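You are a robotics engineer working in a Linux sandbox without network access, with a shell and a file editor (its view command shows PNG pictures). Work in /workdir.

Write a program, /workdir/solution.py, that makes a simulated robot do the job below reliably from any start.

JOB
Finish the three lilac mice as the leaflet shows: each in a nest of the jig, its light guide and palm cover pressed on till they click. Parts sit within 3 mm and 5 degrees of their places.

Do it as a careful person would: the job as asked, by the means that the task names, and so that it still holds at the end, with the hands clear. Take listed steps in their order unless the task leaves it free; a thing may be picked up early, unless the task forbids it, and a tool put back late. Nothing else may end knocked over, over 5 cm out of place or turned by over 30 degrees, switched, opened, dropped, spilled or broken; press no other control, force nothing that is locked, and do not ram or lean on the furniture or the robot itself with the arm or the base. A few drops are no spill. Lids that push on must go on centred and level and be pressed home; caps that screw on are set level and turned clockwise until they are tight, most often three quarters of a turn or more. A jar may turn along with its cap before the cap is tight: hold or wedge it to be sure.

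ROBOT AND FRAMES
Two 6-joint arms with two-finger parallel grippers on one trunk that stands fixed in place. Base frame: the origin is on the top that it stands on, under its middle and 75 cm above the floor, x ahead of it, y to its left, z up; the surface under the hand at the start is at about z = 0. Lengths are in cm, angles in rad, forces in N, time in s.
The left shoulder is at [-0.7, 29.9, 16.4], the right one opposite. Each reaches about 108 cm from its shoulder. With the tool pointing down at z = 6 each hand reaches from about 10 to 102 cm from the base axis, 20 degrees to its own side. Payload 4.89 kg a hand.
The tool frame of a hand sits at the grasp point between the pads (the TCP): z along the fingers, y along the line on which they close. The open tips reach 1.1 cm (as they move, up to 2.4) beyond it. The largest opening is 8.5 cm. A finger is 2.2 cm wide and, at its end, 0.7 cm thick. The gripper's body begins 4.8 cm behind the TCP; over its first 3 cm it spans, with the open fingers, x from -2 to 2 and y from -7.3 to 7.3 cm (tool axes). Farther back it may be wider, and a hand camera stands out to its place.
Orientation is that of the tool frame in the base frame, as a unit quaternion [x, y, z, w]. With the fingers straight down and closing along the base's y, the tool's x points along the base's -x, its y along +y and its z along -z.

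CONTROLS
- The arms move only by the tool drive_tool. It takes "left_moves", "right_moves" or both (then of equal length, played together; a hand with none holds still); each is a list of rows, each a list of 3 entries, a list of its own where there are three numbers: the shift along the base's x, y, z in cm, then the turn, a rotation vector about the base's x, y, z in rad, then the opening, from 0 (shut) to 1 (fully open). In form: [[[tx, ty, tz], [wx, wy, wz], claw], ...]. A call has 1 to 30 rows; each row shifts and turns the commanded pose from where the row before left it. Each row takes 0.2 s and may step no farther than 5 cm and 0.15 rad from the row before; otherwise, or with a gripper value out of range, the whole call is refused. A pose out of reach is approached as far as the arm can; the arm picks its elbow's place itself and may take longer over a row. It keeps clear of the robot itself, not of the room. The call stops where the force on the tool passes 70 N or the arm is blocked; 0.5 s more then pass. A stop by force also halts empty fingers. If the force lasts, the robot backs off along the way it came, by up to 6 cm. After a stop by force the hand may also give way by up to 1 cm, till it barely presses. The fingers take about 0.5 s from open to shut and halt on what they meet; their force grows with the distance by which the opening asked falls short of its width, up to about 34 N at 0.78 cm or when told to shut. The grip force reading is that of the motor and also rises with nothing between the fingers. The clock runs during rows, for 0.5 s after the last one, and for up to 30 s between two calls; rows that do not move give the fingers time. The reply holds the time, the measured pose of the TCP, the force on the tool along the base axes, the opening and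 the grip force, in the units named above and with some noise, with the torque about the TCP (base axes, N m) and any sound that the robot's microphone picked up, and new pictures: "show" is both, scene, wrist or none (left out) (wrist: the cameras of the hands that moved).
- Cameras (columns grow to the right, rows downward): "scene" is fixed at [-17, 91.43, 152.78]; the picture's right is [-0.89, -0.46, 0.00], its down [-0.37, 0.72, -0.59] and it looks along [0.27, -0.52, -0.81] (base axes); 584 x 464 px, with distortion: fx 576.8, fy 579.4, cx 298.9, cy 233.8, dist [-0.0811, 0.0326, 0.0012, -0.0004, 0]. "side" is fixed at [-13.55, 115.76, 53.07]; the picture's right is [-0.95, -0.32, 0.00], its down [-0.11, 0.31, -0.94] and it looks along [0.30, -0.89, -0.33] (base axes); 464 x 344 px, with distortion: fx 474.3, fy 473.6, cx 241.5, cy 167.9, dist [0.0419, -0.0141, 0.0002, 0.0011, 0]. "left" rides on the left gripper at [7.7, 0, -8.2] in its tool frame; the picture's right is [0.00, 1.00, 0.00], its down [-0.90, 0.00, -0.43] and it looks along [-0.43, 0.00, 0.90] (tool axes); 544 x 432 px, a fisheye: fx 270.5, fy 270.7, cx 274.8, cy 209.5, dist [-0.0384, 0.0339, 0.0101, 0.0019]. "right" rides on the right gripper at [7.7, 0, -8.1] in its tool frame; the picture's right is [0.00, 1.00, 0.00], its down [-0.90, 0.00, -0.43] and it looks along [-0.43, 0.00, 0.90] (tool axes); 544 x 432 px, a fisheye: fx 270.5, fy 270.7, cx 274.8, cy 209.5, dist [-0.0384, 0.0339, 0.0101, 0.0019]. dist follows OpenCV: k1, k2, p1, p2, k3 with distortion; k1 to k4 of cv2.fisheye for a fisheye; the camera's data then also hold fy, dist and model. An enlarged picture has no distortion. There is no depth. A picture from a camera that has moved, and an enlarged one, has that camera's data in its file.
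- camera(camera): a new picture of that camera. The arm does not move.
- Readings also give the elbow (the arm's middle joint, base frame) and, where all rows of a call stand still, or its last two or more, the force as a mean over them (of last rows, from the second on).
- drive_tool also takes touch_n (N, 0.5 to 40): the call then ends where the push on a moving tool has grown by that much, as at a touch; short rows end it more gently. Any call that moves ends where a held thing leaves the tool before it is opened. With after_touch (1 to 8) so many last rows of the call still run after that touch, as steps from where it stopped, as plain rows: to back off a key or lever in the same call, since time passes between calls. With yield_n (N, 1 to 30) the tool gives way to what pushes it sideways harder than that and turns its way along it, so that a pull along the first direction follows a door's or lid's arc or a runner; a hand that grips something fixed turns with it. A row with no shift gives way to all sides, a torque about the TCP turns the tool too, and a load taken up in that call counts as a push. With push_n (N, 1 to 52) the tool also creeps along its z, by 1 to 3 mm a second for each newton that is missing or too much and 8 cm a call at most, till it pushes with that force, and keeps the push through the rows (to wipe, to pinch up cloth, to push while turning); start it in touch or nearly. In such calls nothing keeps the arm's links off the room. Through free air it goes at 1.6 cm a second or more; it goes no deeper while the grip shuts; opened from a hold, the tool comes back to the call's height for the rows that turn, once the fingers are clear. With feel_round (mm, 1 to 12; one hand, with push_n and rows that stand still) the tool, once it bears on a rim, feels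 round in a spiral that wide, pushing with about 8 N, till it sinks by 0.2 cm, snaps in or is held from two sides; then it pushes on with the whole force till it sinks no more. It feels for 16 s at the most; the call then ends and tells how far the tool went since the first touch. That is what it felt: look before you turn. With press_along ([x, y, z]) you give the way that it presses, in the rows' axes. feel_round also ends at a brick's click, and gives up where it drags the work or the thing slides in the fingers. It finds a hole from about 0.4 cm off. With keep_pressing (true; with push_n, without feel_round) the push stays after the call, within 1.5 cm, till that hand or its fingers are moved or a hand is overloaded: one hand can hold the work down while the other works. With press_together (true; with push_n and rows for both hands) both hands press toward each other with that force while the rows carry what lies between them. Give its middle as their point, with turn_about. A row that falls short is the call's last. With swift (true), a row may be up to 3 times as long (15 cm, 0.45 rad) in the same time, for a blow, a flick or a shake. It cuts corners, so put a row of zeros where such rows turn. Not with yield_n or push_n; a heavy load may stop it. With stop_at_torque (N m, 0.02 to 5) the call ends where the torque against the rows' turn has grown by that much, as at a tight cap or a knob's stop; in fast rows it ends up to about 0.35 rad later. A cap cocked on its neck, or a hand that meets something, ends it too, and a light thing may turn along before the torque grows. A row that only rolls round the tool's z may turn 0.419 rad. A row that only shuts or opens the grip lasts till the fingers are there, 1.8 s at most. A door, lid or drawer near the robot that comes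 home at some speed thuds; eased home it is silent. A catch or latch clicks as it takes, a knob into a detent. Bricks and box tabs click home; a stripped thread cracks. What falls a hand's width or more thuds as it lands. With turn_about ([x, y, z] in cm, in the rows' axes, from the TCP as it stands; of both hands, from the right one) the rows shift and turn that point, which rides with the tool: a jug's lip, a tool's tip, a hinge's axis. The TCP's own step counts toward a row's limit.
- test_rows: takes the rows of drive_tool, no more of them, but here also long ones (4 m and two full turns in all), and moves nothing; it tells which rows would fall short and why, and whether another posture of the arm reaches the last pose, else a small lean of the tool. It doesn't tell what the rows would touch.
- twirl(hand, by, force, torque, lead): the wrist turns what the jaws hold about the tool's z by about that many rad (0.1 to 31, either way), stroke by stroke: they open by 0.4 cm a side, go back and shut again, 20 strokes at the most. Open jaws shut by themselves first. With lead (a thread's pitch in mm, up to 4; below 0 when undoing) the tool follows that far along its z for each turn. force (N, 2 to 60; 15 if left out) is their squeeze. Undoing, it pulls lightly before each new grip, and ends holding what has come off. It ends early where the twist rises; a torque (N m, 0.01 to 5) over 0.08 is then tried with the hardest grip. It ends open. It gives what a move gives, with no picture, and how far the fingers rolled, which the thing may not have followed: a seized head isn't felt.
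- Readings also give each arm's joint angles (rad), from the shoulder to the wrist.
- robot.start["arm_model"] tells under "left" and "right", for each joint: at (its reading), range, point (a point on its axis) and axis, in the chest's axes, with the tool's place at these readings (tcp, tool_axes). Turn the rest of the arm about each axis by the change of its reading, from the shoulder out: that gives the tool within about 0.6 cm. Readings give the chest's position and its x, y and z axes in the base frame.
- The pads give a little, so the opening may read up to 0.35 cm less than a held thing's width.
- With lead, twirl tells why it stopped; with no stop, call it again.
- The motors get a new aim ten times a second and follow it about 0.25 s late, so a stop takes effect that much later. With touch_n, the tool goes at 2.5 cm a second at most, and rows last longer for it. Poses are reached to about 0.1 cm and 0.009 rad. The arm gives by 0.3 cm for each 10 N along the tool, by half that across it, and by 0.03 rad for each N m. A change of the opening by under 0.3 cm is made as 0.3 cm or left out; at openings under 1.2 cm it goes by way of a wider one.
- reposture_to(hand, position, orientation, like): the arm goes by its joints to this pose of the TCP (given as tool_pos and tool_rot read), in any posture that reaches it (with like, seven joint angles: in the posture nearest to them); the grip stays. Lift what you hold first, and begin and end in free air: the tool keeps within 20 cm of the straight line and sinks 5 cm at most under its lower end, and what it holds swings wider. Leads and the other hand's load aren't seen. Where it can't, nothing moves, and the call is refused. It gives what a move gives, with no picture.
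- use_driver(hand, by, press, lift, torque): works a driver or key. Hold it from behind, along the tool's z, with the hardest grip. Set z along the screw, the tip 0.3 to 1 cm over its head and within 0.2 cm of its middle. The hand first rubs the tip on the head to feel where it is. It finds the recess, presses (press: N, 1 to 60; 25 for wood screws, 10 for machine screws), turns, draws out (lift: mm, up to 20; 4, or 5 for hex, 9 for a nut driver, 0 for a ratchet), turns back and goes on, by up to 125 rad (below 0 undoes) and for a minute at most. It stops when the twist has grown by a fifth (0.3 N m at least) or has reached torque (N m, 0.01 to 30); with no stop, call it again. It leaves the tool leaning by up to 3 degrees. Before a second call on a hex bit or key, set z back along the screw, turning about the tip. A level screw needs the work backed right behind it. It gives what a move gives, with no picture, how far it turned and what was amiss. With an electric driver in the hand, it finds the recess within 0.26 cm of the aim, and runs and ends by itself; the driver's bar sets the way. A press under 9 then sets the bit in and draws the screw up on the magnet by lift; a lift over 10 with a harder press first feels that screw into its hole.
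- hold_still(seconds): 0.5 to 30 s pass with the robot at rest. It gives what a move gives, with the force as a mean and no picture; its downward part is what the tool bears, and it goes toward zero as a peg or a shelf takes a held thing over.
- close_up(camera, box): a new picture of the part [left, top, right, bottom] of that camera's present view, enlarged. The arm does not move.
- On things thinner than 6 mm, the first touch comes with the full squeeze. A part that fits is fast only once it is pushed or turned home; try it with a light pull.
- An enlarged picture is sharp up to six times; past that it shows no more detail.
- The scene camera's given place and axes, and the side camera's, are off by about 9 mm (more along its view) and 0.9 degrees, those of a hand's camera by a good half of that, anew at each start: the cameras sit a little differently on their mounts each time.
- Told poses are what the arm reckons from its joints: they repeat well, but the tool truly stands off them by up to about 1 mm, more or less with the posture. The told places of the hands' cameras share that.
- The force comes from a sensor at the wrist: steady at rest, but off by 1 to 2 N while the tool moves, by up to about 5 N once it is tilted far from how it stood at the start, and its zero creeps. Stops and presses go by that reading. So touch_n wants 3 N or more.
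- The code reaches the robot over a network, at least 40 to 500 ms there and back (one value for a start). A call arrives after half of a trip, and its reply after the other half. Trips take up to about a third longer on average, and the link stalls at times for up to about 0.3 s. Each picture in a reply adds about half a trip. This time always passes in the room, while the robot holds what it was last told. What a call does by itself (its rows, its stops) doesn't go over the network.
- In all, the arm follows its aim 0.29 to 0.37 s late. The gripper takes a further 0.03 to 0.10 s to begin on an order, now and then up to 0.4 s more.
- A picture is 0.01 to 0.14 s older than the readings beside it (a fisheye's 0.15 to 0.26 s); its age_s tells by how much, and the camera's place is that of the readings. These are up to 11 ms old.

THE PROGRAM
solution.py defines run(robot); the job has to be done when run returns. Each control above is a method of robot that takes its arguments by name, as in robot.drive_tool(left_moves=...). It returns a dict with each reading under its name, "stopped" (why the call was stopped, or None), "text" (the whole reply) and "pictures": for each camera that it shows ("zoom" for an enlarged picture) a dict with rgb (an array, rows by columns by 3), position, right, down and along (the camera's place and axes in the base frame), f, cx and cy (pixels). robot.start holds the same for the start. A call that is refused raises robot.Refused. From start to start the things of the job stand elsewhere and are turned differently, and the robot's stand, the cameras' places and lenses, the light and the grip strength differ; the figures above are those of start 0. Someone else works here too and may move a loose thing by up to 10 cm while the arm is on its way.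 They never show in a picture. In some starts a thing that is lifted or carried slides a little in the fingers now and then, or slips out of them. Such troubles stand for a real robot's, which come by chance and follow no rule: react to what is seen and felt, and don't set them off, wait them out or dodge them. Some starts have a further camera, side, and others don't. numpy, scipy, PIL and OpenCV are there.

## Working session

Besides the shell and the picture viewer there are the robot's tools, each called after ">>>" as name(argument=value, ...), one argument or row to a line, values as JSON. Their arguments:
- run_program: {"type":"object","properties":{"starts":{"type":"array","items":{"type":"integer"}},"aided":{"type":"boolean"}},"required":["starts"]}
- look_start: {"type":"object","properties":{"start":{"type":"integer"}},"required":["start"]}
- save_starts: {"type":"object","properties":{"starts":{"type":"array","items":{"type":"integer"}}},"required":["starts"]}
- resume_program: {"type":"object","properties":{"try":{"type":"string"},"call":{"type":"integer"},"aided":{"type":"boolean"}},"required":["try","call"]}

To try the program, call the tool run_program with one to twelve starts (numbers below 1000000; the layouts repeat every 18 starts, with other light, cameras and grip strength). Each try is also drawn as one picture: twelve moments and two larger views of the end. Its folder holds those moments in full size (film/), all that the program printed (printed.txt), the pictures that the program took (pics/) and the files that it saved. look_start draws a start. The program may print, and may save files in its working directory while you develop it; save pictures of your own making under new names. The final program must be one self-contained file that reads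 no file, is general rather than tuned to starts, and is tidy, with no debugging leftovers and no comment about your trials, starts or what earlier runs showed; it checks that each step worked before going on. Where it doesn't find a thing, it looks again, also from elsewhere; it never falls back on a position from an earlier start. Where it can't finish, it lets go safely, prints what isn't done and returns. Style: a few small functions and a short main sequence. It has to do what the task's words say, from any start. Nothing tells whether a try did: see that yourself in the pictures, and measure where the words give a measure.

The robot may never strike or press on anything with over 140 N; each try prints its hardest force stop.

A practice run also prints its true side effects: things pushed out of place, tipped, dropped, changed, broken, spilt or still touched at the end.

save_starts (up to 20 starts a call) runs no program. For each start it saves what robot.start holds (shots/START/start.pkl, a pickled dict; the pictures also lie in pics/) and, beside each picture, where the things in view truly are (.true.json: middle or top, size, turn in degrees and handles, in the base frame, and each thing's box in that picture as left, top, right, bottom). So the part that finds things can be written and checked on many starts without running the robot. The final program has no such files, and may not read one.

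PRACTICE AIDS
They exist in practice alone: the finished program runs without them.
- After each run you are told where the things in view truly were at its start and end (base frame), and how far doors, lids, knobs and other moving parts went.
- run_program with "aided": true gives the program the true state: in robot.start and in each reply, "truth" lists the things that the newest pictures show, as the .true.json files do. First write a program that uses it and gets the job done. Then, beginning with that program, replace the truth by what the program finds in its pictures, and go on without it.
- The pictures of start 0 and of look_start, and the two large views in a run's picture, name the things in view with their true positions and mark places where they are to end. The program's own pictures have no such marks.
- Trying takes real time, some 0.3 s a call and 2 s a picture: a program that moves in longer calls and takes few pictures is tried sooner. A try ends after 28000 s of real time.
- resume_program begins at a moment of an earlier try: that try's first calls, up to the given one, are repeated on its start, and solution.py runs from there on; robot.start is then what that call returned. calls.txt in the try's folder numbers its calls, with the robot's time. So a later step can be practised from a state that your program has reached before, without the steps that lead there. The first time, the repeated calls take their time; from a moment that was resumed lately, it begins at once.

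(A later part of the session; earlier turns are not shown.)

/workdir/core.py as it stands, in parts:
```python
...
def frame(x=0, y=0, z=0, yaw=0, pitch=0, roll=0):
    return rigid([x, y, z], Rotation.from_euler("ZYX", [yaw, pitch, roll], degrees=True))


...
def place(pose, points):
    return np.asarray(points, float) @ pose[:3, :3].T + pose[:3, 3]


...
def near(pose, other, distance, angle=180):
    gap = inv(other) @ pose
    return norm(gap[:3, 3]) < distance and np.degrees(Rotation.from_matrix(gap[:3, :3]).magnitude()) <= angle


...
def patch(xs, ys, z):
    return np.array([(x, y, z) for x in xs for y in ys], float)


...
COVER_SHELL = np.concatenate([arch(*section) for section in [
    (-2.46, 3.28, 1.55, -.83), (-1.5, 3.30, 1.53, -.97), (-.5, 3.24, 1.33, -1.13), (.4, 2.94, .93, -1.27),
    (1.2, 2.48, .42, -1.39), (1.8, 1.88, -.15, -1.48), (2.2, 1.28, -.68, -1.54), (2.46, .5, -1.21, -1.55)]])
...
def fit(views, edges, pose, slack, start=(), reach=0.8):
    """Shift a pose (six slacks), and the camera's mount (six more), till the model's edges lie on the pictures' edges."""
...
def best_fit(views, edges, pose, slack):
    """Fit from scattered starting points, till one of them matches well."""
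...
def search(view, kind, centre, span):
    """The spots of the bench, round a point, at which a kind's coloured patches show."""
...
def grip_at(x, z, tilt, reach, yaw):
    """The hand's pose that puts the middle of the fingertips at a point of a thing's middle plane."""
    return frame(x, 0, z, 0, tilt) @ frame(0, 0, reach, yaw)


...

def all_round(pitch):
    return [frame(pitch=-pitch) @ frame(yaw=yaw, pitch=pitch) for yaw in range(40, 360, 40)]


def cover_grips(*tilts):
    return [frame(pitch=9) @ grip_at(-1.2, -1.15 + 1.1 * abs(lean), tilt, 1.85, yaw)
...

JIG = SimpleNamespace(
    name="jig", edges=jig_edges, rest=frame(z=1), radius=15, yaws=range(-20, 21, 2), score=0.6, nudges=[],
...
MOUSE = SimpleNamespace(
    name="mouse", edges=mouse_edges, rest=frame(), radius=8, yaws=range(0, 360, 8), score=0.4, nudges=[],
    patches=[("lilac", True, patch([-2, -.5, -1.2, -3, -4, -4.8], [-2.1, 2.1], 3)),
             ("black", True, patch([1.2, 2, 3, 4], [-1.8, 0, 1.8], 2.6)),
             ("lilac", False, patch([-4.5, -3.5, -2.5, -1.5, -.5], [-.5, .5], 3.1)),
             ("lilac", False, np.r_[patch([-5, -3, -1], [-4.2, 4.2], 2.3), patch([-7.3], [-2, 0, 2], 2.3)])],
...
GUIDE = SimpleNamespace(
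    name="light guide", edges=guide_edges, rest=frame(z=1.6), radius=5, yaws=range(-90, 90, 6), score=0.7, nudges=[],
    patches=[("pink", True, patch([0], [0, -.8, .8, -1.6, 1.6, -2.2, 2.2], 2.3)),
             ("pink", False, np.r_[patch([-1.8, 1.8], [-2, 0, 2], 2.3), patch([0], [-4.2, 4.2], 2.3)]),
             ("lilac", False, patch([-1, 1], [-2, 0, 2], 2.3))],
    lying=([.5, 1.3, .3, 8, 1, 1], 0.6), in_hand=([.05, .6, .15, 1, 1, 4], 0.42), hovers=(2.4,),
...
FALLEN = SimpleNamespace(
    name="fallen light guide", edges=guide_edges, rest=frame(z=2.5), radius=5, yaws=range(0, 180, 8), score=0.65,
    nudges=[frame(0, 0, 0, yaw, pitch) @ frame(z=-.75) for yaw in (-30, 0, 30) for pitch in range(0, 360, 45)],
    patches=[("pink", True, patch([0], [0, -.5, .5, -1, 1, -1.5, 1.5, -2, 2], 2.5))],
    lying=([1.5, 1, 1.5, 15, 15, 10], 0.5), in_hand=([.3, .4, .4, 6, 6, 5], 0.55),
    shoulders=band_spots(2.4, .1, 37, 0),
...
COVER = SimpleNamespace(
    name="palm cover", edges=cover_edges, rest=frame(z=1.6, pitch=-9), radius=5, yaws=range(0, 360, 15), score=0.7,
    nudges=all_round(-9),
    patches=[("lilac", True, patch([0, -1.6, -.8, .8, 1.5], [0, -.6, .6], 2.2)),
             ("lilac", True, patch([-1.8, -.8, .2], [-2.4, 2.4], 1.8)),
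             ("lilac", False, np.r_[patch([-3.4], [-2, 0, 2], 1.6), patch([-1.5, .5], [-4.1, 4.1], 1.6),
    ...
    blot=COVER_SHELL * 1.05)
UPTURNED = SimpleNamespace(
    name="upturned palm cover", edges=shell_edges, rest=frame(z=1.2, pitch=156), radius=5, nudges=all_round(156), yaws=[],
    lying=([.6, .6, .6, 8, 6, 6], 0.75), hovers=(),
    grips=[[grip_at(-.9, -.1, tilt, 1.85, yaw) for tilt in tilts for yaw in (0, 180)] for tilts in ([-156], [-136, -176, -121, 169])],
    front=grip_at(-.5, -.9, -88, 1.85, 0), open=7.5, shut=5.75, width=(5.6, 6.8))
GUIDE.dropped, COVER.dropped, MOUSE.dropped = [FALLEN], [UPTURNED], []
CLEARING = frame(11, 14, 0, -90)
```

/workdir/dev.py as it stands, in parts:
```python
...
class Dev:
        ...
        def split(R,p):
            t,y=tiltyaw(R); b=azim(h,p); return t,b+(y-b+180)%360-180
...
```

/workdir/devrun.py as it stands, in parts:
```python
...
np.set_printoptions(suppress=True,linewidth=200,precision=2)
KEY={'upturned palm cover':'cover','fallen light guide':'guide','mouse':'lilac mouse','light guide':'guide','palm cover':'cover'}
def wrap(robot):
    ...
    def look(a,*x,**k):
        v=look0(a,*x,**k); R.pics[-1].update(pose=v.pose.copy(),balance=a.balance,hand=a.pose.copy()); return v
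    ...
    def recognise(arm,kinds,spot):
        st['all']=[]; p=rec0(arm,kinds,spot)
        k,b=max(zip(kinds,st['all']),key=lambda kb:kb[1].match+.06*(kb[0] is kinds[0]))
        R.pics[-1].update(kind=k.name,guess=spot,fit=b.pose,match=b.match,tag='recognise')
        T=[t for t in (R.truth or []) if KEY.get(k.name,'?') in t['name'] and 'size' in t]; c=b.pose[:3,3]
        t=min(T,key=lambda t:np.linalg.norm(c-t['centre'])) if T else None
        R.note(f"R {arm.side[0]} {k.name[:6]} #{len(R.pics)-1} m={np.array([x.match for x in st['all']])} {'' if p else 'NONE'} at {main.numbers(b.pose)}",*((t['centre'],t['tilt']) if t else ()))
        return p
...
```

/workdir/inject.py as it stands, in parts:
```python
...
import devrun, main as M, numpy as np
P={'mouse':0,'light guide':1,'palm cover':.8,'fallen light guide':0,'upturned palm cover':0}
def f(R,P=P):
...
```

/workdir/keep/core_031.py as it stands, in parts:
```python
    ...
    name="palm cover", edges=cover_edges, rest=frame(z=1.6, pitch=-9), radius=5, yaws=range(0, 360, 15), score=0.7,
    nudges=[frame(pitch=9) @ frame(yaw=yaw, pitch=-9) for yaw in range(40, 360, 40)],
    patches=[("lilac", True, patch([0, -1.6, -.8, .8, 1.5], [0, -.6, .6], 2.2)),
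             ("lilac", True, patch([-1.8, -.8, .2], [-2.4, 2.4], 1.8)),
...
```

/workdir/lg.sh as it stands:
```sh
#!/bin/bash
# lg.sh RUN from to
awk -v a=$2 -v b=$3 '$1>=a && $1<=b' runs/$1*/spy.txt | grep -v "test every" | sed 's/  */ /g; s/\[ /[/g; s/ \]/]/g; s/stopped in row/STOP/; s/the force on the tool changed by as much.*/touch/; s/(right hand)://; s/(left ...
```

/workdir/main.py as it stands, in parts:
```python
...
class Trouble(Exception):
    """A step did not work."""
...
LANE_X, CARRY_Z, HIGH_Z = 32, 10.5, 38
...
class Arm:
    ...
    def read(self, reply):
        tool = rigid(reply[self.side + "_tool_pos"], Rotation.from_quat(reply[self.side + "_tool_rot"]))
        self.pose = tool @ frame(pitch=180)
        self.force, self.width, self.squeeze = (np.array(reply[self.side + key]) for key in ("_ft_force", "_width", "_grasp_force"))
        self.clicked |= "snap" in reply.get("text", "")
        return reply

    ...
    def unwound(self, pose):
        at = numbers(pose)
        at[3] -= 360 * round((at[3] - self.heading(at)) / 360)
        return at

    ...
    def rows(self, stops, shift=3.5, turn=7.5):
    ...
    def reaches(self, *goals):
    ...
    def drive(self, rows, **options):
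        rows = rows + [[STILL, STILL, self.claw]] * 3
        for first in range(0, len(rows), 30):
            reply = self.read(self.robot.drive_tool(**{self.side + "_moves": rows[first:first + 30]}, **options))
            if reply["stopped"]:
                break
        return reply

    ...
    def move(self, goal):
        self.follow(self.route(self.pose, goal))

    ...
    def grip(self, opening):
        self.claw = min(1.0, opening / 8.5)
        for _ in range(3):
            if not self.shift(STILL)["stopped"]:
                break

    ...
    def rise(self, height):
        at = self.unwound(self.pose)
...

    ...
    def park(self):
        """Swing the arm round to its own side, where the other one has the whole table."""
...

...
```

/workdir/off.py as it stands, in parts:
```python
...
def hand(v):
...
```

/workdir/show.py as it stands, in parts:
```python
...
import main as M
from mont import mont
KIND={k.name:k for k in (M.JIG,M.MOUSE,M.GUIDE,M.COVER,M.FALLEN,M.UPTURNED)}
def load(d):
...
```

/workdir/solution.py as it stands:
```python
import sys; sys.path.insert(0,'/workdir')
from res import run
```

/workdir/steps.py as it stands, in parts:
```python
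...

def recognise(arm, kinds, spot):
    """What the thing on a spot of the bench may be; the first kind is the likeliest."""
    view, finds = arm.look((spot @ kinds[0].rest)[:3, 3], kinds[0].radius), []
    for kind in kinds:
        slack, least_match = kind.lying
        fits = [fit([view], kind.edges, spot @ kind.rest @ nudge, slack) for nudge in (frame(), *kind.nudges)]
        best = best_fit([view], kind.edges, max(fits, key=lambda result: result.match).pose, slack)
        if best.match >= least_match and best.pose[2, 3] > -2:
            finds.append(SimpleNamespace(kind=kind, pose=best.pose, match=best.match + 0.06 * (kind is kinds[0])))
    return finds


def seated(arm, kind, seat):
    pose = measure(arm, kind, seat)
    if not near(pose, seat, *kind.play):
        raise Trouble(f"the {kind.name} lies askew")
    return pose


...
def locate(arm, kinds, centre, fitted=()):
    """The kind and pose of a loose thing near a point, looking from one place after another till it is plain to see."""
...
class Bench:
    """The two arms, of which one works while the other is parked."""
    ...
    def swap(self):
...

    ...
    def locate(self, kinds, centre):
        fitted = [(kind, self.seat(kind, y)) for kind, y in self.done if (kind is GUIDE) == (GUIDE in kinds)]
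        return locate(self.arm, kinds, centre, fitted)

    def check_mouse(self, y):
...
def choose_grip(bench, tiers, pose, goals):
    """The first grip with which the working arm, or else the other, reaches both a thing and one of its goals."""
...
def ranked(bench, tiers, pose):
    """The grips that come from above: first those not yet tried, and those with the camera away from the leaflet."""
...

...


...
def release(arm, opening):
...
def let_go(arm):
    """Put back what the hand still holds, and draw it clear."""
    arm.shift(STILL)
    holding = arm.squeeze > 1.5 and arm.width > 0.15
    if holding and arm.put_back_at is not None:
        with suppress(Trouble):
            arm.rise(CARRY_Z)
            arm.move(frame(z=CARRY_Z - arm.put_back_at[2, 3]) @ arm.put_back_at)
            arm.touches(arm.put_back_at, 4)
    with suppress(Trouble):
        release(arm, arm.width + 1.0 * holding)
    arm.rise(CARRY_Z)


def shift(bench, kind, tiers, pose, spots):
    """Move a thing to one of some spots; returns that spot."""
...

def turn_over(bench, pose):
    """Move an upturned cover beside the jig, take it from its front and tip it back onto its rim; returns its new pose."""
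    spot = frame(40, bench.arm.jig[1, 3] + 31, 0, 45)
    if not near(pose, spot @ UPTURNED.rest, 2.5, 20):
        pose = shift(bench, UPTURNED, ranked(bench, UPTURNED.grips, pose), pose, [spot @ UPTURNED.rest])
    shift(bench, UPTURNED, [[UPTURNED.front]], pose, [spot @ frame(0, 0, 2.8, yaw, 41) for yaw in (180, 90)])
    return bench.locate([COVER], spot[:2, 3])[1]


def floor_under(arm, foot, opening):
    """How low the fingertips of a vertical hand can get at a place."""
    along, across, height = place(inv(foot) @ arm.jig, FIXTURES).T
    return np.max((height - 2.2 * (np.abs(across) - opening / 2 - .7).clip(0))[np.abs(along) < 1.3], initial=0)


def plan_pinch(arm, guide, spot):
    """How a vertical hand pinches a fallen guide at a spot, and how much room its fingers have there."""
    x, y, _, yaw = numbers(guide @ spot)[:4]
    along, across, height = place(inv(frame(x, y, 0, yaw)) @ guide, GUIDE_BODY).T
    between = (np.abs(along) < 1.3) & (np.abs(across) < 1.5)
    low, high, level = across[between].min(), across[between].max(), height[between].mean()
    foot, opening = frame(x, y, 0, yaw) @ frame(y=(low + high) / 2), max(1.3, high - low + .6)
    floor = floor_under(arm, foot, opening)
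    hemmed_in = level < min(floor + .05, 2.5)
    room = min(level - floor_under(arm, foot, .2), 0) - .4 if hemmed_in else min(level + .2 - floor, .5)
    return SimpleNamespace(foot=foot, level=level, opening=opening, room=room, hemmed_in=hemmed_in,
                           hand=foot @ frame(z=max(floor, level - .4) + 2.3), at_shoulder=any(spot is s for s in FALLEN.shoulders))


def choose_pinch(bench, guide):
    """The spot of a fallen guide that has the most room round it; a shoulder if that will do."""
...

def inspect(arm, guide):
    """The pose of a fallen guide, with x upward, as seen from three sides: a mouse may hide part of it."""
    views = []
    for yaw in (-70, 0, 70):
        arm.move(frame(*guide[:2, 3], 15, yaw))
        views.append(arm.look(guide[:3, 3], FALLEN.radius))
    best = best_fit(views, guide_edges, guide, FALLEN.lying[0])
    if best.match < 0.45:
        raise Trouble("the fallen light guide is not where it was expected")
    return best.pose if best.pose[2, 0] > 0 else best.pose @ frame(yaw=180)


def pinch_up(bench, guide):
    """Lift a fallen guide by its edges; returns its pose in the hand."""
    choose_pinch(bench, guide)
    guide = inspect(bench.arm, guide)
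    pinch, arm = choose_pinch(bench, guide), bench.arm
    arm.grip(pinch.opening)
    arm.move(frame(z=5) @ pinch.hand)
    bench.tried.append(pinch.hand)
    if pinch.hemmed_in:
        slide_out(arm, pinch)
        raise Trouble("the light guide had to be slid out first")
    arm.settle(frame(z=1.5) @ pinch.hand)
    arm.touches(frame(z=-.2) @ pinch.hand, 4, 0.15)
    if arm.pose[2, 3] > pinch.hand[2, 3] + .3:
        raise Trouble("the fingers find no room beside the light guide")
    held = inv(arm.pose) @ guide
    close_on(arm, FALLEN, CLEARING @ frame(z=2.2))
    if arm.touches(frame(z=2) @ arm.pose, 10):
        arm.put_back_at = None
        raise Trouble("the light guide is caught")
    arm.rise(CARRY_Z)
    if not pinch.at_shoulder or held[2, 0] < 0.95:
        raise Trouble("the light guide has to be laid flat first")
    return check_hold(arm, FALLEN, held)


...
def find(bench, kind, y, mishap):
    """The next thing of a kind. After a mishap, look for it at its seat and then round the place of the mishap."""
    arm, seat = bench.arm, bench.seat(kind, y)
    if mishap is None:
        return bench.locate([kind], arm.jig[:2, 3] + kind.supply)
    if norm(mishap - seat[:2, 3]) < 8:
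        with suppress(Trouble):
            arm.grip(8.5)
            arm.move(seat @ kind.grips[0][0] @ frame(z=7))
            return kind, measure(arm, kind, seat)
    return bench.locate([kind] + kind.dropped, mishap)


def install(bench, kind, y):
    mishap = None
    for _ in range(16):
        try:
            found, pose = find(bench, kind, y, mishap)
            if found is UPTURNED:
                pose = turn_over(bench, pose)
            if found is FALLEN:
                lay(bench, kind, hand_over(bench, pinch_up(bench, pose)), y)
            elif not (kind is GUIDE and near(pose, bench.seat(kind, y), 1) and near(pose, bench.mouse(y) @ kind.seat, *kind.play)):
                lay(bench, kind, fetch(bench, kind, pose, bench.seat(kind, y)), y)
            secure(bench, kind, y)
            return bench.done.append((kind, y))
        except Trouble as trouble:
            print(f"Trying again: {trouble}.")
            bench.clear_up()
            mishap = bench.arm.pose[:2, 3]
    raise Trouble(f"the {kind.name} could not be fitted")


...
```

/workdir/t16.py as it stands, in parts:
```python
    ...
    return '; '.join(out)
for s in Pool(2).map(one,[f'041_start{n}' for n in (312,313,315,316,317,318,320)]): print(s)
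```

```bash
cd /workdir; python3 - <<'EOF'
s=open('steps.py').read()
a=s.index('def recognise('); b=s.index('def seated(')
s=s[:a]+'''def fit_anyhow(views, kind, spot, *guesses):
    """The best fit of a thing on a spot of the bench, in any of the ways in which it may lie."""
    guesses += tuple(spot @ kind.rest @ nudge for nudge in (frame(), *kind.nudges))
    fits = [fit(views, kind.edges, guess, kind.lying[0]) for guess in guesses]
    return best_fit(views, kind.edges, max(fits, key=lambda result: result.match).pose, kind.lying[0])


def recognise(arm, kinds, spot):
    """What the thing on a spot of the bench may be; the first kind is the likeliest."""
    view = arm.look((spot @ kinds[0].rest)[:3, 3], kinds[0].radius)
    fits = [(kind, fit_anyhow([view], kind, spot)) for kind in kinds]
    return [SimpleNamespace(kind=kind, pose=best.pose, match=best.match + 0.06 * (kind is kinds[0]))
            for kind, best in fits if best.match >= kind.lying[1] and best.pose[2, 3] > -2]


def inspect(arm, kind, guess):
    """The pose of a dropped thing, as seen from three sides: a mouse may hide part of it."""
    views = []
    for yaw in (-70, 0, 70):
        arm.move(frame(*guess[:2, 3], 15, yaw))
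        views.append(arm.look(guess[:3, 3], kind.radius))
    best = best_fit(views, kind.edges, guess, kind.lying[0])
    if best.match < 0.7:
        best = fit_anyhow(views, kind, frame(*guess[:2, 3], 0, np.degrees(np.arctan2(-guess[0, 1], guess[1, 1]))), best.pose)
    if best.match < 0.45:
        raise Trouble(f"the {kind.name} is not where it was expected")
    return best.pose


'''+s[b:]
a=s.index('def inspect(arm, guide)'); b=s.index('    arm.grip(pinch.opening)\n    arm.move(frame(z=5) @ pinch.hand)')
s=s[:a]+'''def pinch_up(bench, guide):
    """Lift a fallen guide by its edges; returns its pose in the hand."""
    guide = guide if guide[2, 0] > 0 else guide @ frame(yaw=180)
    pinch, arm = choose_pinch(bench, guide), bench.arm
'''+s[b:]
s=s.replace("the light guide has to be laid flat first","the light guide has to be set down first")
a=s.index('def turn_over('); b=s.index('def floor_under(')
s=s[:a]+'''def turn_over(bench, pose):
    """Move a tipped cover beside the jig and tip it back onto its rim. One on its back takes a second grip, from its front."""
    spot, pitch = frame(40, bench.arm.jig[1, 3] + 38, 0, 45), np.degrees(np.arctan2(-pose[2, 0], pose[2, 2]))
    grips = ranked(bench, [wall_grips(-pitch), wall_grips(*np.array([20, -20, 35, -35]) - pitch)], pose)
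    if abs(pitch) > 115:
        if not near(pose, spot @ TIPPED.on_back, 2.5, 20):
            pose = shift(bench, TIPPED, grips, pose, [spot @ TIPPED.on_back])
        grips, pitch = [[TIPPED.front]], 98
    landings = [frame(yaw=yaw + 180 * (pitch > 0), pitch=.42 * pitch) for yaw in (0, 45, -45)]
    shift(bench, TIPPED, grips, pose, [spot @ frame(z=-place(at, COVER_SHELL)[:, 2].min()) @ at for at in landings])
    return bench.locate([COVER], spot[:2, 3])[1]


'''+s[b:]
old='''    return bench.locate([kind] + kind.dropped, mishap)
'''
new='''    found, pose = bench.locate([kind] + kind.dropped, mishap)
    if found is kind:
        return kind, pose
    choose_grip(bench, [[frame()]], frame(*pose[:2, 3], 5), [frame(*pose[:2, 3], 15)])
    pose = inspect(bench.arm, found, pose)
    return (kind if pose[2, 2] > 0.95 and pose[2, 3] < 3 else found), pose
'''
assert old in s; s=s.replace(old,new)
s=s.replace("if found is UPTURNED:","if found is TIPPED:")
open('steps.py','w').write(s)

s=open('core.py').read()
a=s.index('UPTURNED = SimpleNamespace('); b=s.index('CLEARING = ')
s=s[:a]+'''TIPPED = SimpleNamespace(
    name="tipped palm cover", edges=shell_edges, rest=frame(z=2), radius=5, yaws=range(0, 180, 15), score=0.8,
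    nudges=[frame(0, 0, z, yaw, pitch) for yaw in range(0, 360, 45) for z, pitch in [(-.8, 156), (.7, -90), (1, -45), (1, 30)]],
    patches=[("lilac", True, patch([0, -.5, .5], [0, -.8, .8, -1.6, 1.6], 2.5))],
    lying=([.6, .6, .8, 10, 10, 8], 0.5), hovers=(), on_back=frame(z=1.2, pitch=156), front=grip_at(-.5, -.9, -88, 1.85, 0),
    open=7.5, shut=5.75, width=(5.6, 6.8))
GUIDE.dropped, COVER.dropped, MOUSE.dropped = [FALLEN], [TIPPED], []
'''+s[b:]
old='''def all_round(pitch):
    return [frame(pitch=-pitch) @ frame(yaw=yaw, pitch=pitch) for yaw in range(40, 360, 40)]


'''
assert old in s; s=s.replace(old,'')
s=s.replace("    nudges=all_round(-9),\n","    nudges=[frame(pitch=9) @ frame(yaw=yaw, pitch=-9) for yaw in range(40, 360, 40)],\n")
old='''JIG = SimpleNamespace('''
new='''def wall_grips(*tilts):
    return [grip_at(-1.2, -.65, tilt, 1.3, yaw) for tilt in tilts for yaw in (0, 180)]


JIG = SimpleNamespace('''
s=s.replace(old,new)
open('core.py','w').write(s)
for f in ('show.py','devrun.py','inject.py'):
    s=open(f).read().replace('M.UPTURNED)}',"M.TIPPED)}; KIND['upturned palm cover']=M.TIPPED").replace("KEY={'upturned palm cover'","KEY={'tipped palm cover'").replace("'upturned palm cover':0","'tipped palm cover':0"); open(f,'w').write(s)
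EOF
cat core.py arm.py steps.py > main.py
cat > t18.py <<'EOF'
"""recognise dropped covers in logged close-ups"""
from show import *
from main import *
import time,glob
from multiprocessing import Pool
np.set_printoptions(suppress=True,precision=1,linewidth=200)
def one(r):
    L=load(r); out=[]; seen=[]
    for i,e in enumerate(L):
        if e.get('tag')!='recognise' or 'cover' not in e['kind']: continue
        T=[t for t in e['truth'] if 'cover' in t['name'] and 'size' in t and t['tilt']>15 and norm(np.subtract(t['centre'][:2],e['guess'][:2,3]))<3]
        if not T or sum(norm(np.subtract(T[0]['centre'],c))<1 for c in seen)>=2: continue
        t=T[0]; seen.append(t['centre']); v=view(e); t0=time.time(); sp=frame(*np.add(t['centre'][:2],(.5,-.5)),0,20)
        a,b=[fit_anyhow([v],k,sp) for k in (COVER,TIPPED)]
        out.append(f"{r[-3:]}#{i} t{t['tilt']} m {a.match:.2f} {b.match:.2f} err {b.pose[:3,3]-t['centre']} tilt {np.degrees(np.arccos(b.pose[2,2])):.0f} {time.time()-t0:.0f}s")
    return '\n'.join(out)
for s in Pool(2).map(one,[f'041_start{n}' for n in (312,313,314,315,316,317,318)]+['032_start205','032_start200']): print(s)
EOF
time python3 t18.py
```

```text
312#171 t156 m 0.72 0.97 err [-0.  -0.   0.1] tilt 155 6s
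313#211 t160 m 0.77 0.97 err [ 0.   0.1 -0. ] tilt 159 7s
313#233 t37 m 0.32 0.71 err [ 0.2 -0.3 -1. ] tilt 35 8s
313#238 t37 m 0.31 0.46 err [ 0.1  0.2 -1. ] tilt 78 10s
313#345 t23 m 0.62 0.97 err [-0.1  0.  -0.3] tilt 21 5s
313#350 t23 m 0.63 0.66 err [ 0.8 -0.2 -3.8] tilt 53 8s
314#169 t156 m 0.58 0.97 err [-0.1  0.   0.2] tilt 155 9s
315#139 t156 m 0.72 0.97 err [0.1 0.1 0.1] tilt 155 6s
315#158 t156 m 0.66 0.97 err [ 0.  -0.   0.2] tilt 155 6s
316#164 t90 m 0.56 0.97 err [ 0.1 -0.  -0.2] tilt 90 6s
316#167 t90 m 0.52 0.97 err [ 0.1 -0.  -0.2] tilt 90 7s
317#150 t20 m 1.00 1.00 err [ 0.  -0.  -0.1] tilt 21 5s
318#103 t151 m 0.61 0.97 err [0.2 0.1 0.1] tilt 151 8s
205#96 t156 m 0.55 0.97 err [0.1 0.1 0.4] tilt 155 9s
205#98 t156 m 0.52 0.97 err [0.1 0.2 0.3] tilt 155 9s
200#90 t22 m 1.00 0.99 err [-0.2 -0.2 -1.5] tilt 171 5s
real	1m12.512s
user	1m32.220s
sys	0m3.783s
```

```bash
cd /workdir; python3 - <<'EOF'
s=open('steps.py').read()
old=s[s.index('def inspect(arm, kind, guess):'):s.index('    best = best_fit(views, kind.edges, guess, kind.lying[0])\n    if best.match < 0.7')]
new='''def inspect(bench, kind, guess):
    """The pose of a dropped thing, as seen from three sides: a mouse may hide part of it."""
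    outlooks, views = [frame(*guess[:2, 3], 15, yaw) for yaw in (-70, 0, 70)], []
    if not bench.arm.reaches(*outlooks):
        bench.swap()
    for outlook in outlooks:
        bench.arm.move(outlook)
        views.append(bench.arm.look(guess[:3, 3], kind.radius))
'''
s=s.replace(old,new)
s=s.replace('''    choose_grip(bench, [[frame()]], frame(*pose[:2, 3], 5), [frame(*pose[:2, 3], 15)])
    pose = inspect(bench.arm, found, pose)
''','''    pose = inspect(bench, found, pose)
''')
open('steps.py','w').write(s)
s=open('devrun.py').read()
s=s.replace("k,b=max(zip(kinds,st['all'])","k,b=max(zip(kinds,st['all'][-len(kinds):])")
open('devrun.py','w').write(s)
EOF
cat core.py arm.py steps.py > main.py
cat > pts.sh <<'EOF'
#!/bin/bash
# pts.sh RUN : resume points (calls.txt numbers) of the first trouble of each item
python3 - $1 <<'PY'
import sys,re
d='runs/'+sys.argv[1]; C=[l for l in open(d+'/calls.txt')]; t=0; item=''; first=False; o=[]
for l in open(d+'/spy.txt'):
    m=re.search(r" t ([\d.]+) p",l)
    if m: t=float(m[1])
    if ' ITEM ' in l: item=' '.join(l.split()[2:]); first=True
    if 'PRINT' in l and first:
        first=False; c=min((c for c in C if 'drive_tool' in c),key=lambda c:abs(float(re.findall(r"[\d.]+",c)[-1])-t)); o.append(f"{item}: {c.split()[0]}")
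print(sys.argv[1],'; '.join(o))
PY
EOF
chmod +x pts.sh; sed -n 5,8p runs/041_start316/calls.txt
```

```text
5 17.9 s drive_tool
6 18.0 s test_rows
7 24.1 s drive_tool
8 24.2 s camera
```

```bash
cd /workdir; for n in 312 313 316 317 320; do ./pts.sh 041_start$n; done; ./pts.sh 032_start204
```

```text
041_start312 light guide -10: 166; light guide 0: 266; light guide 10: 372; palm cover 0: 722
041_start313 light guide -10: 178; light guide 0: 287; light guide 10: 389; palm cover 0: 776; palm cover 10: 895
041_start316 mouse 0: 149; light guide -10: 449; light guide 0: 608; light guide 10: 735; palm cover -10: 896; palm cover 10: 1026
041_start317 light guide -10: 161; light guide 0: 544; light guide 10: 619; palm cover -10: 752; palm cover 0: 833
041_start320 light guide -10: 170; light guide 0: 365; light guide 10: 483; palm cover 0: 722; palm cover 10: 803
032_start204 mouse -10: 71
```

>>> resume_program(
  try="041_start316",
  call=1026,
  aided=true,
)

```text
start 316: the program ran to its end; ended at 1944 s after 42 calls; force stops 0; side effects: none; picture: runs/044_start316/film.png
truly, at the start (base frame, cm): bare lilac mouse middle [42.6, 18.4, 1.9], turned 89.0 degrees; bare lilac mouse middle [14.1, 10.5, 1.9], turned -99.0 degrees; bare lilac mouse middle [21.8, 36.2, 1.9], turned 137.0 degrees; pink light guide middle [28.8, -33.8, 1.6], turned -90.0 degrees; lilac palm cover middle [27.5, -42.8, 1.6], turned -94.0 degrees; pink light guide middle [37.0, -33.8, 1.6], turned -90.0 degrees; lilac palm cover middle [37.8, -43.5, 1.6], turned -89.0 degrees; pink light guide middle [45.2, -33.8, 1.6], turned -90.0 degrees; lilac palm cover middle [45.7, -42.6, 1.6], turned -86.0 degrees; leaflet middle [63.3, -7.0, 13.3], turned -92.0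 degrees; right mouse button middle [45.2, 16.5, 2.7], turned to -0.0 degrees (shut 0.0, open 1.0); scroll wheel middle [46.1, 18.3, 2.4], turned to -0.0 degrees (shut 0.0, open 360.0); yellow speed button middle [43.6, 18.3, 3.4], slid to -0.0 (shut 0.0, open 0.1); left mouse button middle [45.3, 20.1, 2.7], turned to -0.0 degrees (shut 0.0, open 1.0); yellow thumb button middle [43.9, 21.4, 2.2], slid to -0.0 (shut 0.0, open 0.1); yellow scroll wheel middle [36.0, -79.5, 1.8], turned -90.0 degrees
truly, at the end (base frame, cm): bare lilac mouse middle [37.6, -20.0, 2.9], turned -89.0 degrees; bare lilac mouse middle [37.6, 0.0, 2.9], turned -91.0 degrees; bare lilac mouse middle [37.7, -9.9, 2.9], turned -88.0 degrees; pink light guide middle [38.7, 0.0, 3.8], turned -90.0 degrees; lilac palm cover middle [41.5, -9.8, 3.4], turned -89.0 degrees; pink light guide middle [38.7, -9.9, 3.8], turned 92.0 degrees; lilac palm cover middle [41.5, -19.9, 3.4], turned -89.0 degrees; pink light guide middle [38.7, -20.0, 3.8], turned 91.0 degrees; lilac palm cover middle [40.7, 28.0, 1.2], turned -90.0 degrees; right mouse button middle [35.0, 1.8, 3.7], turned to -0.0 degrees (shut 0.0, open 1.0); yellow speed button middle [36.7, 0.0, 4.4], slid to -0.0 (shut 0.0, open 0.1); scroll wheel middle [34.2, 0.0, 3.4], turned to 1.4 degrees (shut 0.0, open 360.0); left mouse button middle [35.0, -1.8, 3.7], turned to -0.0 degrees (shut 0.0, open 1.0); yellow thumb button middle [36.4, -3.1, 3.2], slid to -0.0 (shut 0.0, open 0.1); right mouse button middle [35.0, -8.2, 3.7], turned to -0.0 degrees (shut 0.0, open 1.0); yellow speed button middle [36.7, -9.9, 4.4], slid to -0.0 (shut 0.0, open 0.1)
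truly, parts that move: right mouse button turns from 0 (shut) to 1 (open) degrees: -0 at the start, -0 to -0 on the way, -0 at the end; scroll wheel turns from 0 (shut) to 360 (open) degrees: -0 at the start, -0 to 1.4 on the way, 1.4 at the end; yellow speed button slides from 0 (shut) to 1 (open) mm: -0 at the start, -0 to -0 on the way, -0 at the end; left mouse button turns from 0 (shut) to 1 (open) degrees: -0 at the start, -0 to -0 on the way, -0 at the end; yellow thumb button slides from 0 (shut) to 1 (open) mm: -0 at the start, -0 to -0 on the way, -0 at the end; left mouse button turns from 0 (shut) to 1 (open) degrees: -0 at the start, -0 to -0 on the way, -0 at the end; left mouse button turns from 0 (shut) to 1 (open) degrees: -0 at the start, -0 to -0 on the way, -0 at the end; right mouse button turns from 0 (shut) to 1 (open) degrees: -0 at the start, -0 to -0 on the way, -0 at the end
38 right : out of reach.
de} arm did not arrive: {reply['stopped'] or 'out of reach'}")
main.Trouble: the right arm did not arrive: out of reach

calls 42 pics 7 t 1943.8 real 78
```

>>> resume_program(
  try="041_start313",
  call=895,
  aided=true,
)

```text
start 313: the program ran to its end; ended at 3636 s after 528 calls; force stops 0; side effects: none; picture: runs/045_start313/film.png
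truly, at the start (base frame, cm): bare lilac mouse middle [26.9, 20.9, 1.9], turned 124.0 degrees; bare lilac mouse middle [53.9, 21.6, 1.9], turned 19.0 degrees; bare lilac mouse middle [23.0, 40.0, 1.9], turned 96.0 degrees; pink light guide middle [23.8, -28.8, 1.6], turned -90.0 degrees; lilac palm cover middle [23.5, -37.1, 1.6], turned -86.0 degrees; pink light guide middle [32.0, -28.8, 1.6], turned -90.0 degrees; lilac palm cover middle [32.9, -37.2, 1.6], turned -89.0 degrees; pink light guide middle [40.2, -28.8, 1.6], turned -90.0 degrees; lilac palm cover middle [40.6, -38.5, 1.6], turned -82.0 degrees; leaflet middle [58.7, -10.1, 13.3], turned -81.0 degrees; right mouse button middle [53.1, 18.5, 2.7], turned to -0.0 degrees (shut 0.0, open 1.0); scroll wheel middle [55.0, 18.3, 2.4], turned to -0.0 degrees (shut 0.0, open 360.0); left mouse button middle [56.5, 19.7, 2.7], turned to -0.0 degrees (shut 0.0, open 1.0); yellow speed button middle [54.2, 20.7, 3.4], slid to -0.0 (shut 0.0, open 0.1); right mouse button middle [30.1, 20.8, 2.7], turned to -0.0 degrees (shut 0.0, open 1.0); scroll wheel middle [29.8, 22.8, 2.4], turned to -0.0 degrees (shut 0.0, open 360.0)
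truly, at the end (base frame, cm): bare lilac mouse middle [43.6, 6.1, 2.9], turned -132.0 degrees; bare lilac mouse middle [32.7, -4.9, 2.9], turned -89.0 degrees; bare lilac mouse middle [32.5, 5.0, 2.9], turned -90.0 degrees; pink light guide middle [33.7, -4.9, 3.8], turned -88.0 degrees; lilac palm cover middle [34.6, -8.4, 3.7], turned -141.0 degrees; pink light guide middle [44.6, 5.5, 3.6], turned -132.0 degrees; lilac palm cover middle [36.5, -4.8, 3.4], turned -89.0 degrees; pink light guide middle [33.6, 5.0, 3.8], turned 90.0 degrees; lilac palm cover middle [46.5, 3.5, 3.0], turned -132.0 degrees; yellow speed button middle [43.2, 6.9, 4.5], slid to -0.0 (shut 0.0, open 0.1); yellow thumb button middle [40.7, 4.7, 4.0], slid to -0.0 (shut 0.0, open 0.1); left mouse button middle [40.6, 6.6, 4.3], turned to -0.0 degrees (shut 0.0, open 1.0); right mouse button middle [43.0, 9.3, 3.5], turned to -0.0 degrees (shut 0.0, open 1.0); scroll wheel middle [41.2, 8.5, 3.7], turned to 0.8 degrees (shut 0.0, open 360.0); leaflet middle [60.3, -9.8, 13.3], turned -85.0 degrees; yellow speed button middle [31.6, 5.0, 4.4], slid to -0.0 (shut 0.0, open 0.1)
truly, parts that move: right mouse button turns from 0 (shut) to 1 (open) degrees: -0 at the start, -0 to -0 on the way, -0 at the end; scroll wheel turns from 0 (shut) to 360 (open) degrees: -0 at the start, -0 to -0 on the way, -0 at the end; left mouse button turns from 0 (shut) to 1 (open) degrees: -0 at the start, -0 to -0 on the way, -0 at the end; yellow speed button slides from 0 (shut) to 1 (open) mm: -0 at the start, -0 to -0 on the way, -0 at the end; right mouse button turns from 0 (shut) to 1 (open) degrees: -0 at the start, -0 to -0 on the way, -0 at the end; scroll wheel turns from 0 (shut) to 360 (open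) degrees: -0 at the start, -0 to -0 on the way, -0 at the end; right mouse button turns from 0 (shut) to 1 (open) degrees: -0 at the start, -0 to 0.5 on the way, -0 at the end; scroll wheel turns from 0 (shut) to 360 (open) degrees: -0 at the start, -8.1 to 0.8 on the way, 0.8 at the end
42 tipped palm cover is not there.
80 tipped palm cover is not between fingers.
128 no palm cover was found.
156 no palm cover was found.
188 left : out of reach.
251 left : out of reach.
300 palm cover is not there.
326 left : out of reach.
357 palm cover is not between fingers.
380 palm cover is not between fingers.
405 palm cover is not between fingers.
428 palm cover is not between fingers.
453 palm cover is not between fingers.
476 palm cover is not between fingers.
501 palm cover is not between fingers.
524 palm cover is not between fingers.
, in install
    raise Trouble(f"the {kind.name} could not be fitted")
main.Trouble: the palm cover could not be fitted

calls 528 pics 186 t 3635.7 real 2580
```

```bash
cd /workdir; ./lg.sh 044_start316 20 45 190 | sed 's/head pan.*//' | tail -16; ./lg.sh 045_start313 0 200 150 | grep -E " [MRI] |PRINT|STOP|leant|w [56]" | sed 's/head pan.*//; s/PRINT Trying again://' | head -48
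```

```text
29 r 4 t 1918.8 p [44.61, -43.37, 2.96] F [-0.8, -0.9, -0.3] w 6.08 g 11.7 
30 r 6 t 1920.7 p [44.52, -43.36, 10.45] F [-1.3, -1.0, -1.4] w 6.08 g 11.8 
31 r 30 t 1927.5 p [40.47, 27.79, 7.23] F [-0.4, -0.8, -1.4] w 6.08 g 11.2 
32 r 3 t 1928.9 p [40.48, 27.8, 7.25] F [-0.5, -0.7, -1.3] w 6.08 g 11.6 
33 r 5 t 1930.6 p [40.45, 27.93, 2.87] F [0.9, -0.4, -1.8] w 6.08 g 11.4 the right forearm leant on something, up to 11 N
34 r 4 t 1932.2 p [40.5, 27.93, 2.89] F [-0.1, 0.2, -0.6] w 6.08 g 11.4 the right forearm leant on something, up to 5 N
35 r 4 t 1933.8 p [40.5, 27.9, 2.96] F [0.3, 0.1, -0.9] w 6.08 g 11.6 
36 r 9 {'touch_n': 5} t 1935.6 p [40.5, 27.95, 1.93] F [-0.4, -0.1, 2.0] w 6.08 g 11.5 the right forearm leant on something, up to 8 N STOP 6  touch
37 r 4 t 1937.4 p [40.5, 27.95, 1.92] F [0.3, 0.0, -0.9] w 7.48 g 0.0 
38 r 5 t 1938.5 p [43.05, 27.81, 4.01] F [0.9, 0.1, -1.7] w 7.48 g 0.0 right hand out of reach, approached as far as the arm can: row 2 (row 2: joint 3 at its end (1 is at the shoulder); sho
38 PRINT Trying again: the right arm did not arrive: out of reach.
39 r 4 t 1940.1 p [43.02, 27.79, 4.0] F [1.0, 0.5, -1.6] w 7.48 g 0.2 
40 r 4 t 1941.6 p [43.02, 27.79, 4.0] F [0.8, 0.3, -1.5] w 7.48 g 0.1 
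41 r 5 t 1942.6 p [43.17, 27.64, 4.18] F [0.2, 0.4, -1.5] w 7.48 g 0.2 right hand out of reach, approached as far as the arm can: row 1 (row 1: joint 3 at its end (1 is at the shoulder); sho
42 r 5 t 1943.8 p [43.05, 27.51, 7.28] F [0.5, -0.1, -2.0] w 7.48 g 0.1 right hand out of reach, approached as far as the arm can: row 2 (row 2: joint 3 at its end (1 is at the shoulder); sh
42 Traceback (most recent call last):
1 l 4 t 2228.3 p [31.94, 1.84, 10.44] F [0.3, 0.6, 0.6] w 5.72 g 0.1 
2 l 4 t 2230.0 p [31.94, 1.84, 10.44] F [0.2, 0.7, 0.2] w 5.72 g 0.1 
3 l 5 t 2232.0 p [32.69, 1.88, 15.45] F [-0.3, 0.5, 0.4] w 5.72 g 0.0 
4 l 4 t 2233.7 p [32.68, 1.87, 15.44] F [-0.4, 0.7, 0.3] w 5.72 g 0.2 
8 M find l cover #0 m=0.50 NONE at [36.25 5.03 3.16 0.05] d [-0.24 -0.05 -0.25 -0.05 -5.1 0.65] err [-0.35 10.03 -0.24] -0.9 tilt 0
13 R l tipped #2 m=[0.24 0.56] at [33.89 -9.38 2.93 -81.25 33.41 7.38] [34.1, -9.0, 3.8] 37
14 R l palm c #3 m=[0.3 0.3] NONE at [58.87 -32.01 1.31 56.05 0.32 2.1] [36.5, -15.0, 3.4] 0
18 R l tipped #5 m=[0.2 0.61] at [33.81 -9.41 3.03 -73.78 37.57 19.09] [34.1, -9.0, 3.8] 37
19 R l palm c #6 m=[0.23 0.23] NONE at [58.06 -8.11 1.68 67.96 4.25 -0.74] [36.6, -5.0, 3.4] 0
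20 R l tipped #7 m=[0.15 0.37] NONE at [58.4 -21.42 2.9 -13.74 -68.69 87.54] [36.5, -15.0, 3.4] 0
21 R l palm c #8 m=[0.19 0.2] NONE at [58.68 -24.81 1.38 -148.57 -4.8 -12.64] [36.5, -15.0, 3.4] 0
25 R l tipped #10 m=[0.26 0.67] at [34.3 -9.59 2.69 14.25 -67.59 68.37] [34.1, -9.0, 3.8] 37
26 R l tipped #11 m=[0.18 0.28] NONE at [57.57 -24.18 2.19 -140.59 34.28 -10.5] [36.5, -15.0, 3.4] 0
27 R l palm c #12 m=[0.28 0.33] NONE at [59.17 -28.58 1.3 23.86 0.03 7.12] [36.5, -15.0, 3.4] 0
28 R l palm c #13 m=[0.35 0.32] NONE at [59.02 -33.24 1.52 -42.58 -13.69 4.12] [36.5, -15.0, 3.4] 0
32 R l tipped #15 m=[0.22 0.64] at [33.59 -9.61 3.19 -79.32 52.51 19.] [34.1, -9.0, 3.8] 37
33 R l palm c #16 m=[0.31 0.28] NONE at [58.05 -20.97 1.28 93.29 1.14 8.08] [36.5, -15.0, 3.4] 0
34 R l tipped #17 m=[0.26 0.44] NONE at [59.23 -25.28 3.55 25.78 22.91 2.88] [36.5, -15.0, 3.4] 0
35 R l tipped #18 m=[0.17 0.39] NONE at [60.09 -29.11 3.66 68.62 -76.52 149.28] [36.5, -15.0, 3.4] 0
42 I #20 m=0.38 at [33.86 -9.31 3.26 -104.52 -76.12 -161.13] up 0.97 err [-0.24 -0.31 -0.54] 37
42  the tipped palm cover is not where it was expected.
51 R l tipped #23 m=[0.29 0.59] at [33.74 -9.41 2.95 -80.71 39.29 13.77] [34.1, -9.0, 3.8] 37
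52 R l palm c #24 m=[0.31 0.3] NONE at [57.3 -22.53 1.38 -96.04 -6.21 8.26] [36.5, -15.0, 3.4] 0
53 R l tipped #25 m=[0.2 0.37] NONE at [57.9 -26.7 0.96 75.97 2.31 178.7] [36.5, -15.0, 3.4] 0
57 R l tipped #27 m=[0.23 0.62] at [33.63 -9.55 3.07 -78.08 51.82 19.97] [34.1, -9.0, 3.8] 37
58 R l palm c #28 m=[0.29 0.31] NONE at [58.42 -20.88 1.35 95.09 2.48 11.33] [36.5, -15.0, 3.4] 0
59 R l palm c #29 m=[0.33 0.31] NONE at [58.38 -22.87 1.47 -88.02 -3.58 -1.16] [36.5, -15.0, 3.4] 0
60 R l palm c #30 m=[0.32 0.3] NONE at [59.25 -27.15 1.45 -92.81 -4.48 2.74] [36.5, -15.0, 3.4] 0
64 R l tipped #32 m=[0.24 0.66] at [34. -9.43 2.82 -84.86 32.86 2.09] [34.1, -9.0, 3.8] 37
65 R l palm c #33 m=[0.25 0.25] NONE at [57.66 -10.7 1.7 49.77 -1.46 -2.39] [36.5, -15.0, 3.4] 0
66 R l tipped #34 m=[0.23 0.37] NONE at [57.66 -30.46 0.86 -147.03 59.87 -6.21] [36.5, -15.0, 3.4] 0
73 I #36 m=0.76 at [34.04 -8.87 3.77 -42.02 4.7 36.26] up -0.08 err [-0.06 0.13 -0.03] 37
77 M pick_up l cover #38 m=0.88 at [34.14 -8.87 3.63 -41.79] d [0.08 -0.02 -0.15 0.78 -0.67 0.76] err [0.04 0.13 -0.17] 3.2 tilt 37
79 l 17 {'touch_n': 6} t 2516.9 p [32.3, -8.84, 5.59] F [-4.5, 4.3, 4.6] w 7.68 g 0.0 heard: click, click STOP 11  touch
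80 M pick_up l cover #39 m=0.82 at [34.15 -8.85 3.69 -41.06] d [-0.01 0.05 0.03 0.83 0.11 -0.21] err [0.05 0.15 -0.11] 3.9 tilt 37
80  the tipped palm cover is not between the fingers.
89 R l palm c #41 m=[0.29 0.25] NONE at [35.23 -7.95 1.48 -47.7 5.95 1.62] [34.2, -8.5, 3.8] 39
90 R l palm c #42 m=[0.56 0.39] NONE at [36.93 -12.99 1.41 34.92 -3.35 -2.42] [36.5, -13.3, 4.0] 8
91 R l tipped #43 m=[0.29 0.47] NONE at [58.33 -23.11 3.69 -16.15 36.36 -21.56] [36.5, -13.3, 4.0] 8
92 R l palm c #44 m=[0.22 0.28] NONE at [58.57 -25.93 1.7 62.8 -3.77 2.87] [36.5, -13.3, 4.0] 8
93 R l tipped #45 m=[0.17 0.32] NONE at [78.68 -4.89 2.28 -141.64 -73.13 17.8] [36.6, -5.0, 3.4] 0
97 R l tipped #47 m=[0.15 0.35] NONE at [32.76 -9.33 2.98 20.16 37.78 5.96] [34.2, -8.5, 3.8] 39
98 R l palm c #48 m=[0.16 0.19] NONE at [35.47 -11.88 1.16 139.31 -6.07 3.97] [36.5, -13.3, 4.0] 8
99 R l palm c #49 m=[0.29 0.31] NONE at [58.34 -20.93 1.29 94.59 2.33 16.62] [36.5, -13.3, 4.0] 8
100 R l tipped #50 m=[0.17 0.29] NONE at [59.07 -23.96 2.94 45. -77.21 -133.84] [36.5, -13.3, 4.0] 8
101 R l palm c #51 m=[0.2 0.26] NONE at [59.17 -26.91 1.73 -39.42 -10.2 1.65] [36.5, -13.3, 4.0] 8
105 R l tipped #53 m=[0.26 0.34] NONE at [35.63 -11.69 3.8 58.28 -83.38 121.98] [36.5, -13.3, 4.0] 8
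106 R l tipped #54 m=[0.27 0.41] NONE at [59.62 -32.06 3.55 61.78 -63.91 150.93] [36.5, -13.3, 4.0] 8
```

```bash
cd /workdir; python3 - <<'EOF'
s=open('steps.py').read()
a=s.index('def turn_over('); b=s.index('def floor_under(')
s=s[:a]+'''def turn_over(bench, pose):
    """Set a tipped cover down to the left of the jig and, if need be, tip it back onto its rim; returns its new pose."""
    spot, pitch = frame(40, bench.arm.jig[1, 3] + 38, 0, 45), np.degrees(np.arctan2(-pose[2, 0], pose[2, 2]))
    rest, grip, landings = max(TIPPED.ways, key=lambda way: way[0][2, :3] @ pose[2, :3])
    if not near(pose, spot @ rest, 2.5, 20):
        grips = [wall_grips(-pitch), wall_grips(*np.array([20, -20, 35, -35]) - pitch)]
        pose = shift(bench, TIPPED, ranked(bench, grips, pose), pose, [spot @ rest])
    if landings:
        if bench.arm.side != "left":
            bench.swap()
        shift(bench, TIPPED, [[grip]], pose, [spot @ landing for landing in landings])
    return bench.locate([COVER], spot[:2, 3])[1]


'''+s[b:]
old='''def plan_pinch('''
new='''def sweep_out(arm, x, y):
    """Push what lies at a place of the jig off its front, with the shut fingertips just clear of the mice."""
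    lanes = [[arm.jig @ frame(along, y + aside, -1, 90) for along in np.arange(x + 5, -12, -.5)] for aside in np.arange(-2, 2.1, .25)]
    track = min(([foot @ frame(z=floor_under(arm, foot, 0) + 2.8) for foot in lane] for lane in lanes),
                key=lambda track: sum(hand[2, 3] for hand in track))
    arm.grip(0)
    arm.move(frame(z=6) @ track[0])
    arm.drive(arm.rows([arm.unwound(hand) for hand in track]), touch_n=6)


def plan_pinch('''
s=s.replace(old,new)
old='''    pose = inspect(bench, found, pose)
'''
new='''    on_jig = place(inv(arm.jig), pose[:3, 3])
    if found is TIPPED and (np.abs(on_jig[:2]) < (8, 15)).all():
        sweep_out(arm, *on_jig[:2])
        raise Trouble("the palm cover had to be swept out first")
    pose = inspect(bench, found, pose)
'''
assert old in s; s=s.replace(old,new)
old='''        release(arm, arm.width + 1.0 * holding)
    arm.rise(CARRY_Z)
'''
new='''        release(arm, arm.width + 1.0 * holding)
    with suppress(Trouble):
        arm.rise(CARRY_Z)
'''
assert old in s; s=s.replace(old,new)
old='''        return locate(self.arm, kinds, centre, fitted)
'''
new='''        return locate(self.arm, kinds, centre, fitted + [(LEAFLET, self.arm.jig @ frame(30))] * (MOUSE not in kinds))
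'''
assert old in s; s=s.replace(old,new)
open('steps.py','w').write(s)
s=open('core.py').read()
old=s[s.index("    lying=([.6, .6, .8, 10, 10, 8], 0.5), hovers"):s.index("GUIDE.dropped")]
new='''    lying=([.6, .6, .8, 10, 10, 8], 0.5), hovers=(), open=7.5, shut=5.75, width=(5.6, 6.8),
    ways=[(COVER.rest, None, []),
          (frame(z=1.2, pitch=156), grip_at(-.5, -.9, -88, 1.85, 0), [frame(0, 0, 2.8, yaw, 41) for yaw in (180, 225)]),
          (frame(z=2.5, pitch=-90), wall_grips(80)[0], [frame(0, 0, 2.2, yaw, -38) for yaw in (0, 45)])])
LEAFLET = SimpleNamespace(blot=patch(range(-13, 30, 6), range(-36, 37, 6), 1))
'''
s=s.replace(old,new)
open('core.py','w').write(s)
EOF
cat core.py arm.py steps.py > main.py
cat > exp3.py <<'EOF'
import devrun, main as M, numpy as np
from main import *
def f(R):
    b=Bench(R); b.spare.rise(38); b.arm.park(); a=b.spare; a.move(frame(32,30,20))
    for x in (40,34):
      for y in (28,33,43,63):
        spot=frame(x,y,0,45); s=f"{x} {y} "
        for rest,grip,_ in TIPPED.ways[1:]:
            p=spot@rest; s+=' pick %d:'%a.reaches(p@grip@frame(z=7),p@grip)
            for yaw in (-90,-45,0,45,90,135):
                g=spot@frame(0,0,2.5,yaw+180*(rest[2,2]<-.5),41 if rest[2,2]<-.5 else -38)
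                s+='%d'%a.reaches(p@grip@frame(z=7),p@grip,frame(z=5.5)@g@grip,g@grip,g@grip@frame(z=5))
        print(s)
def run(robot): devrun.run(robot,f)
EOF
printf "import sys; sys.path.insert(0,'/workdir')\nfrom exp3 import run\n" > solution.py
```

```text
(no output)
```

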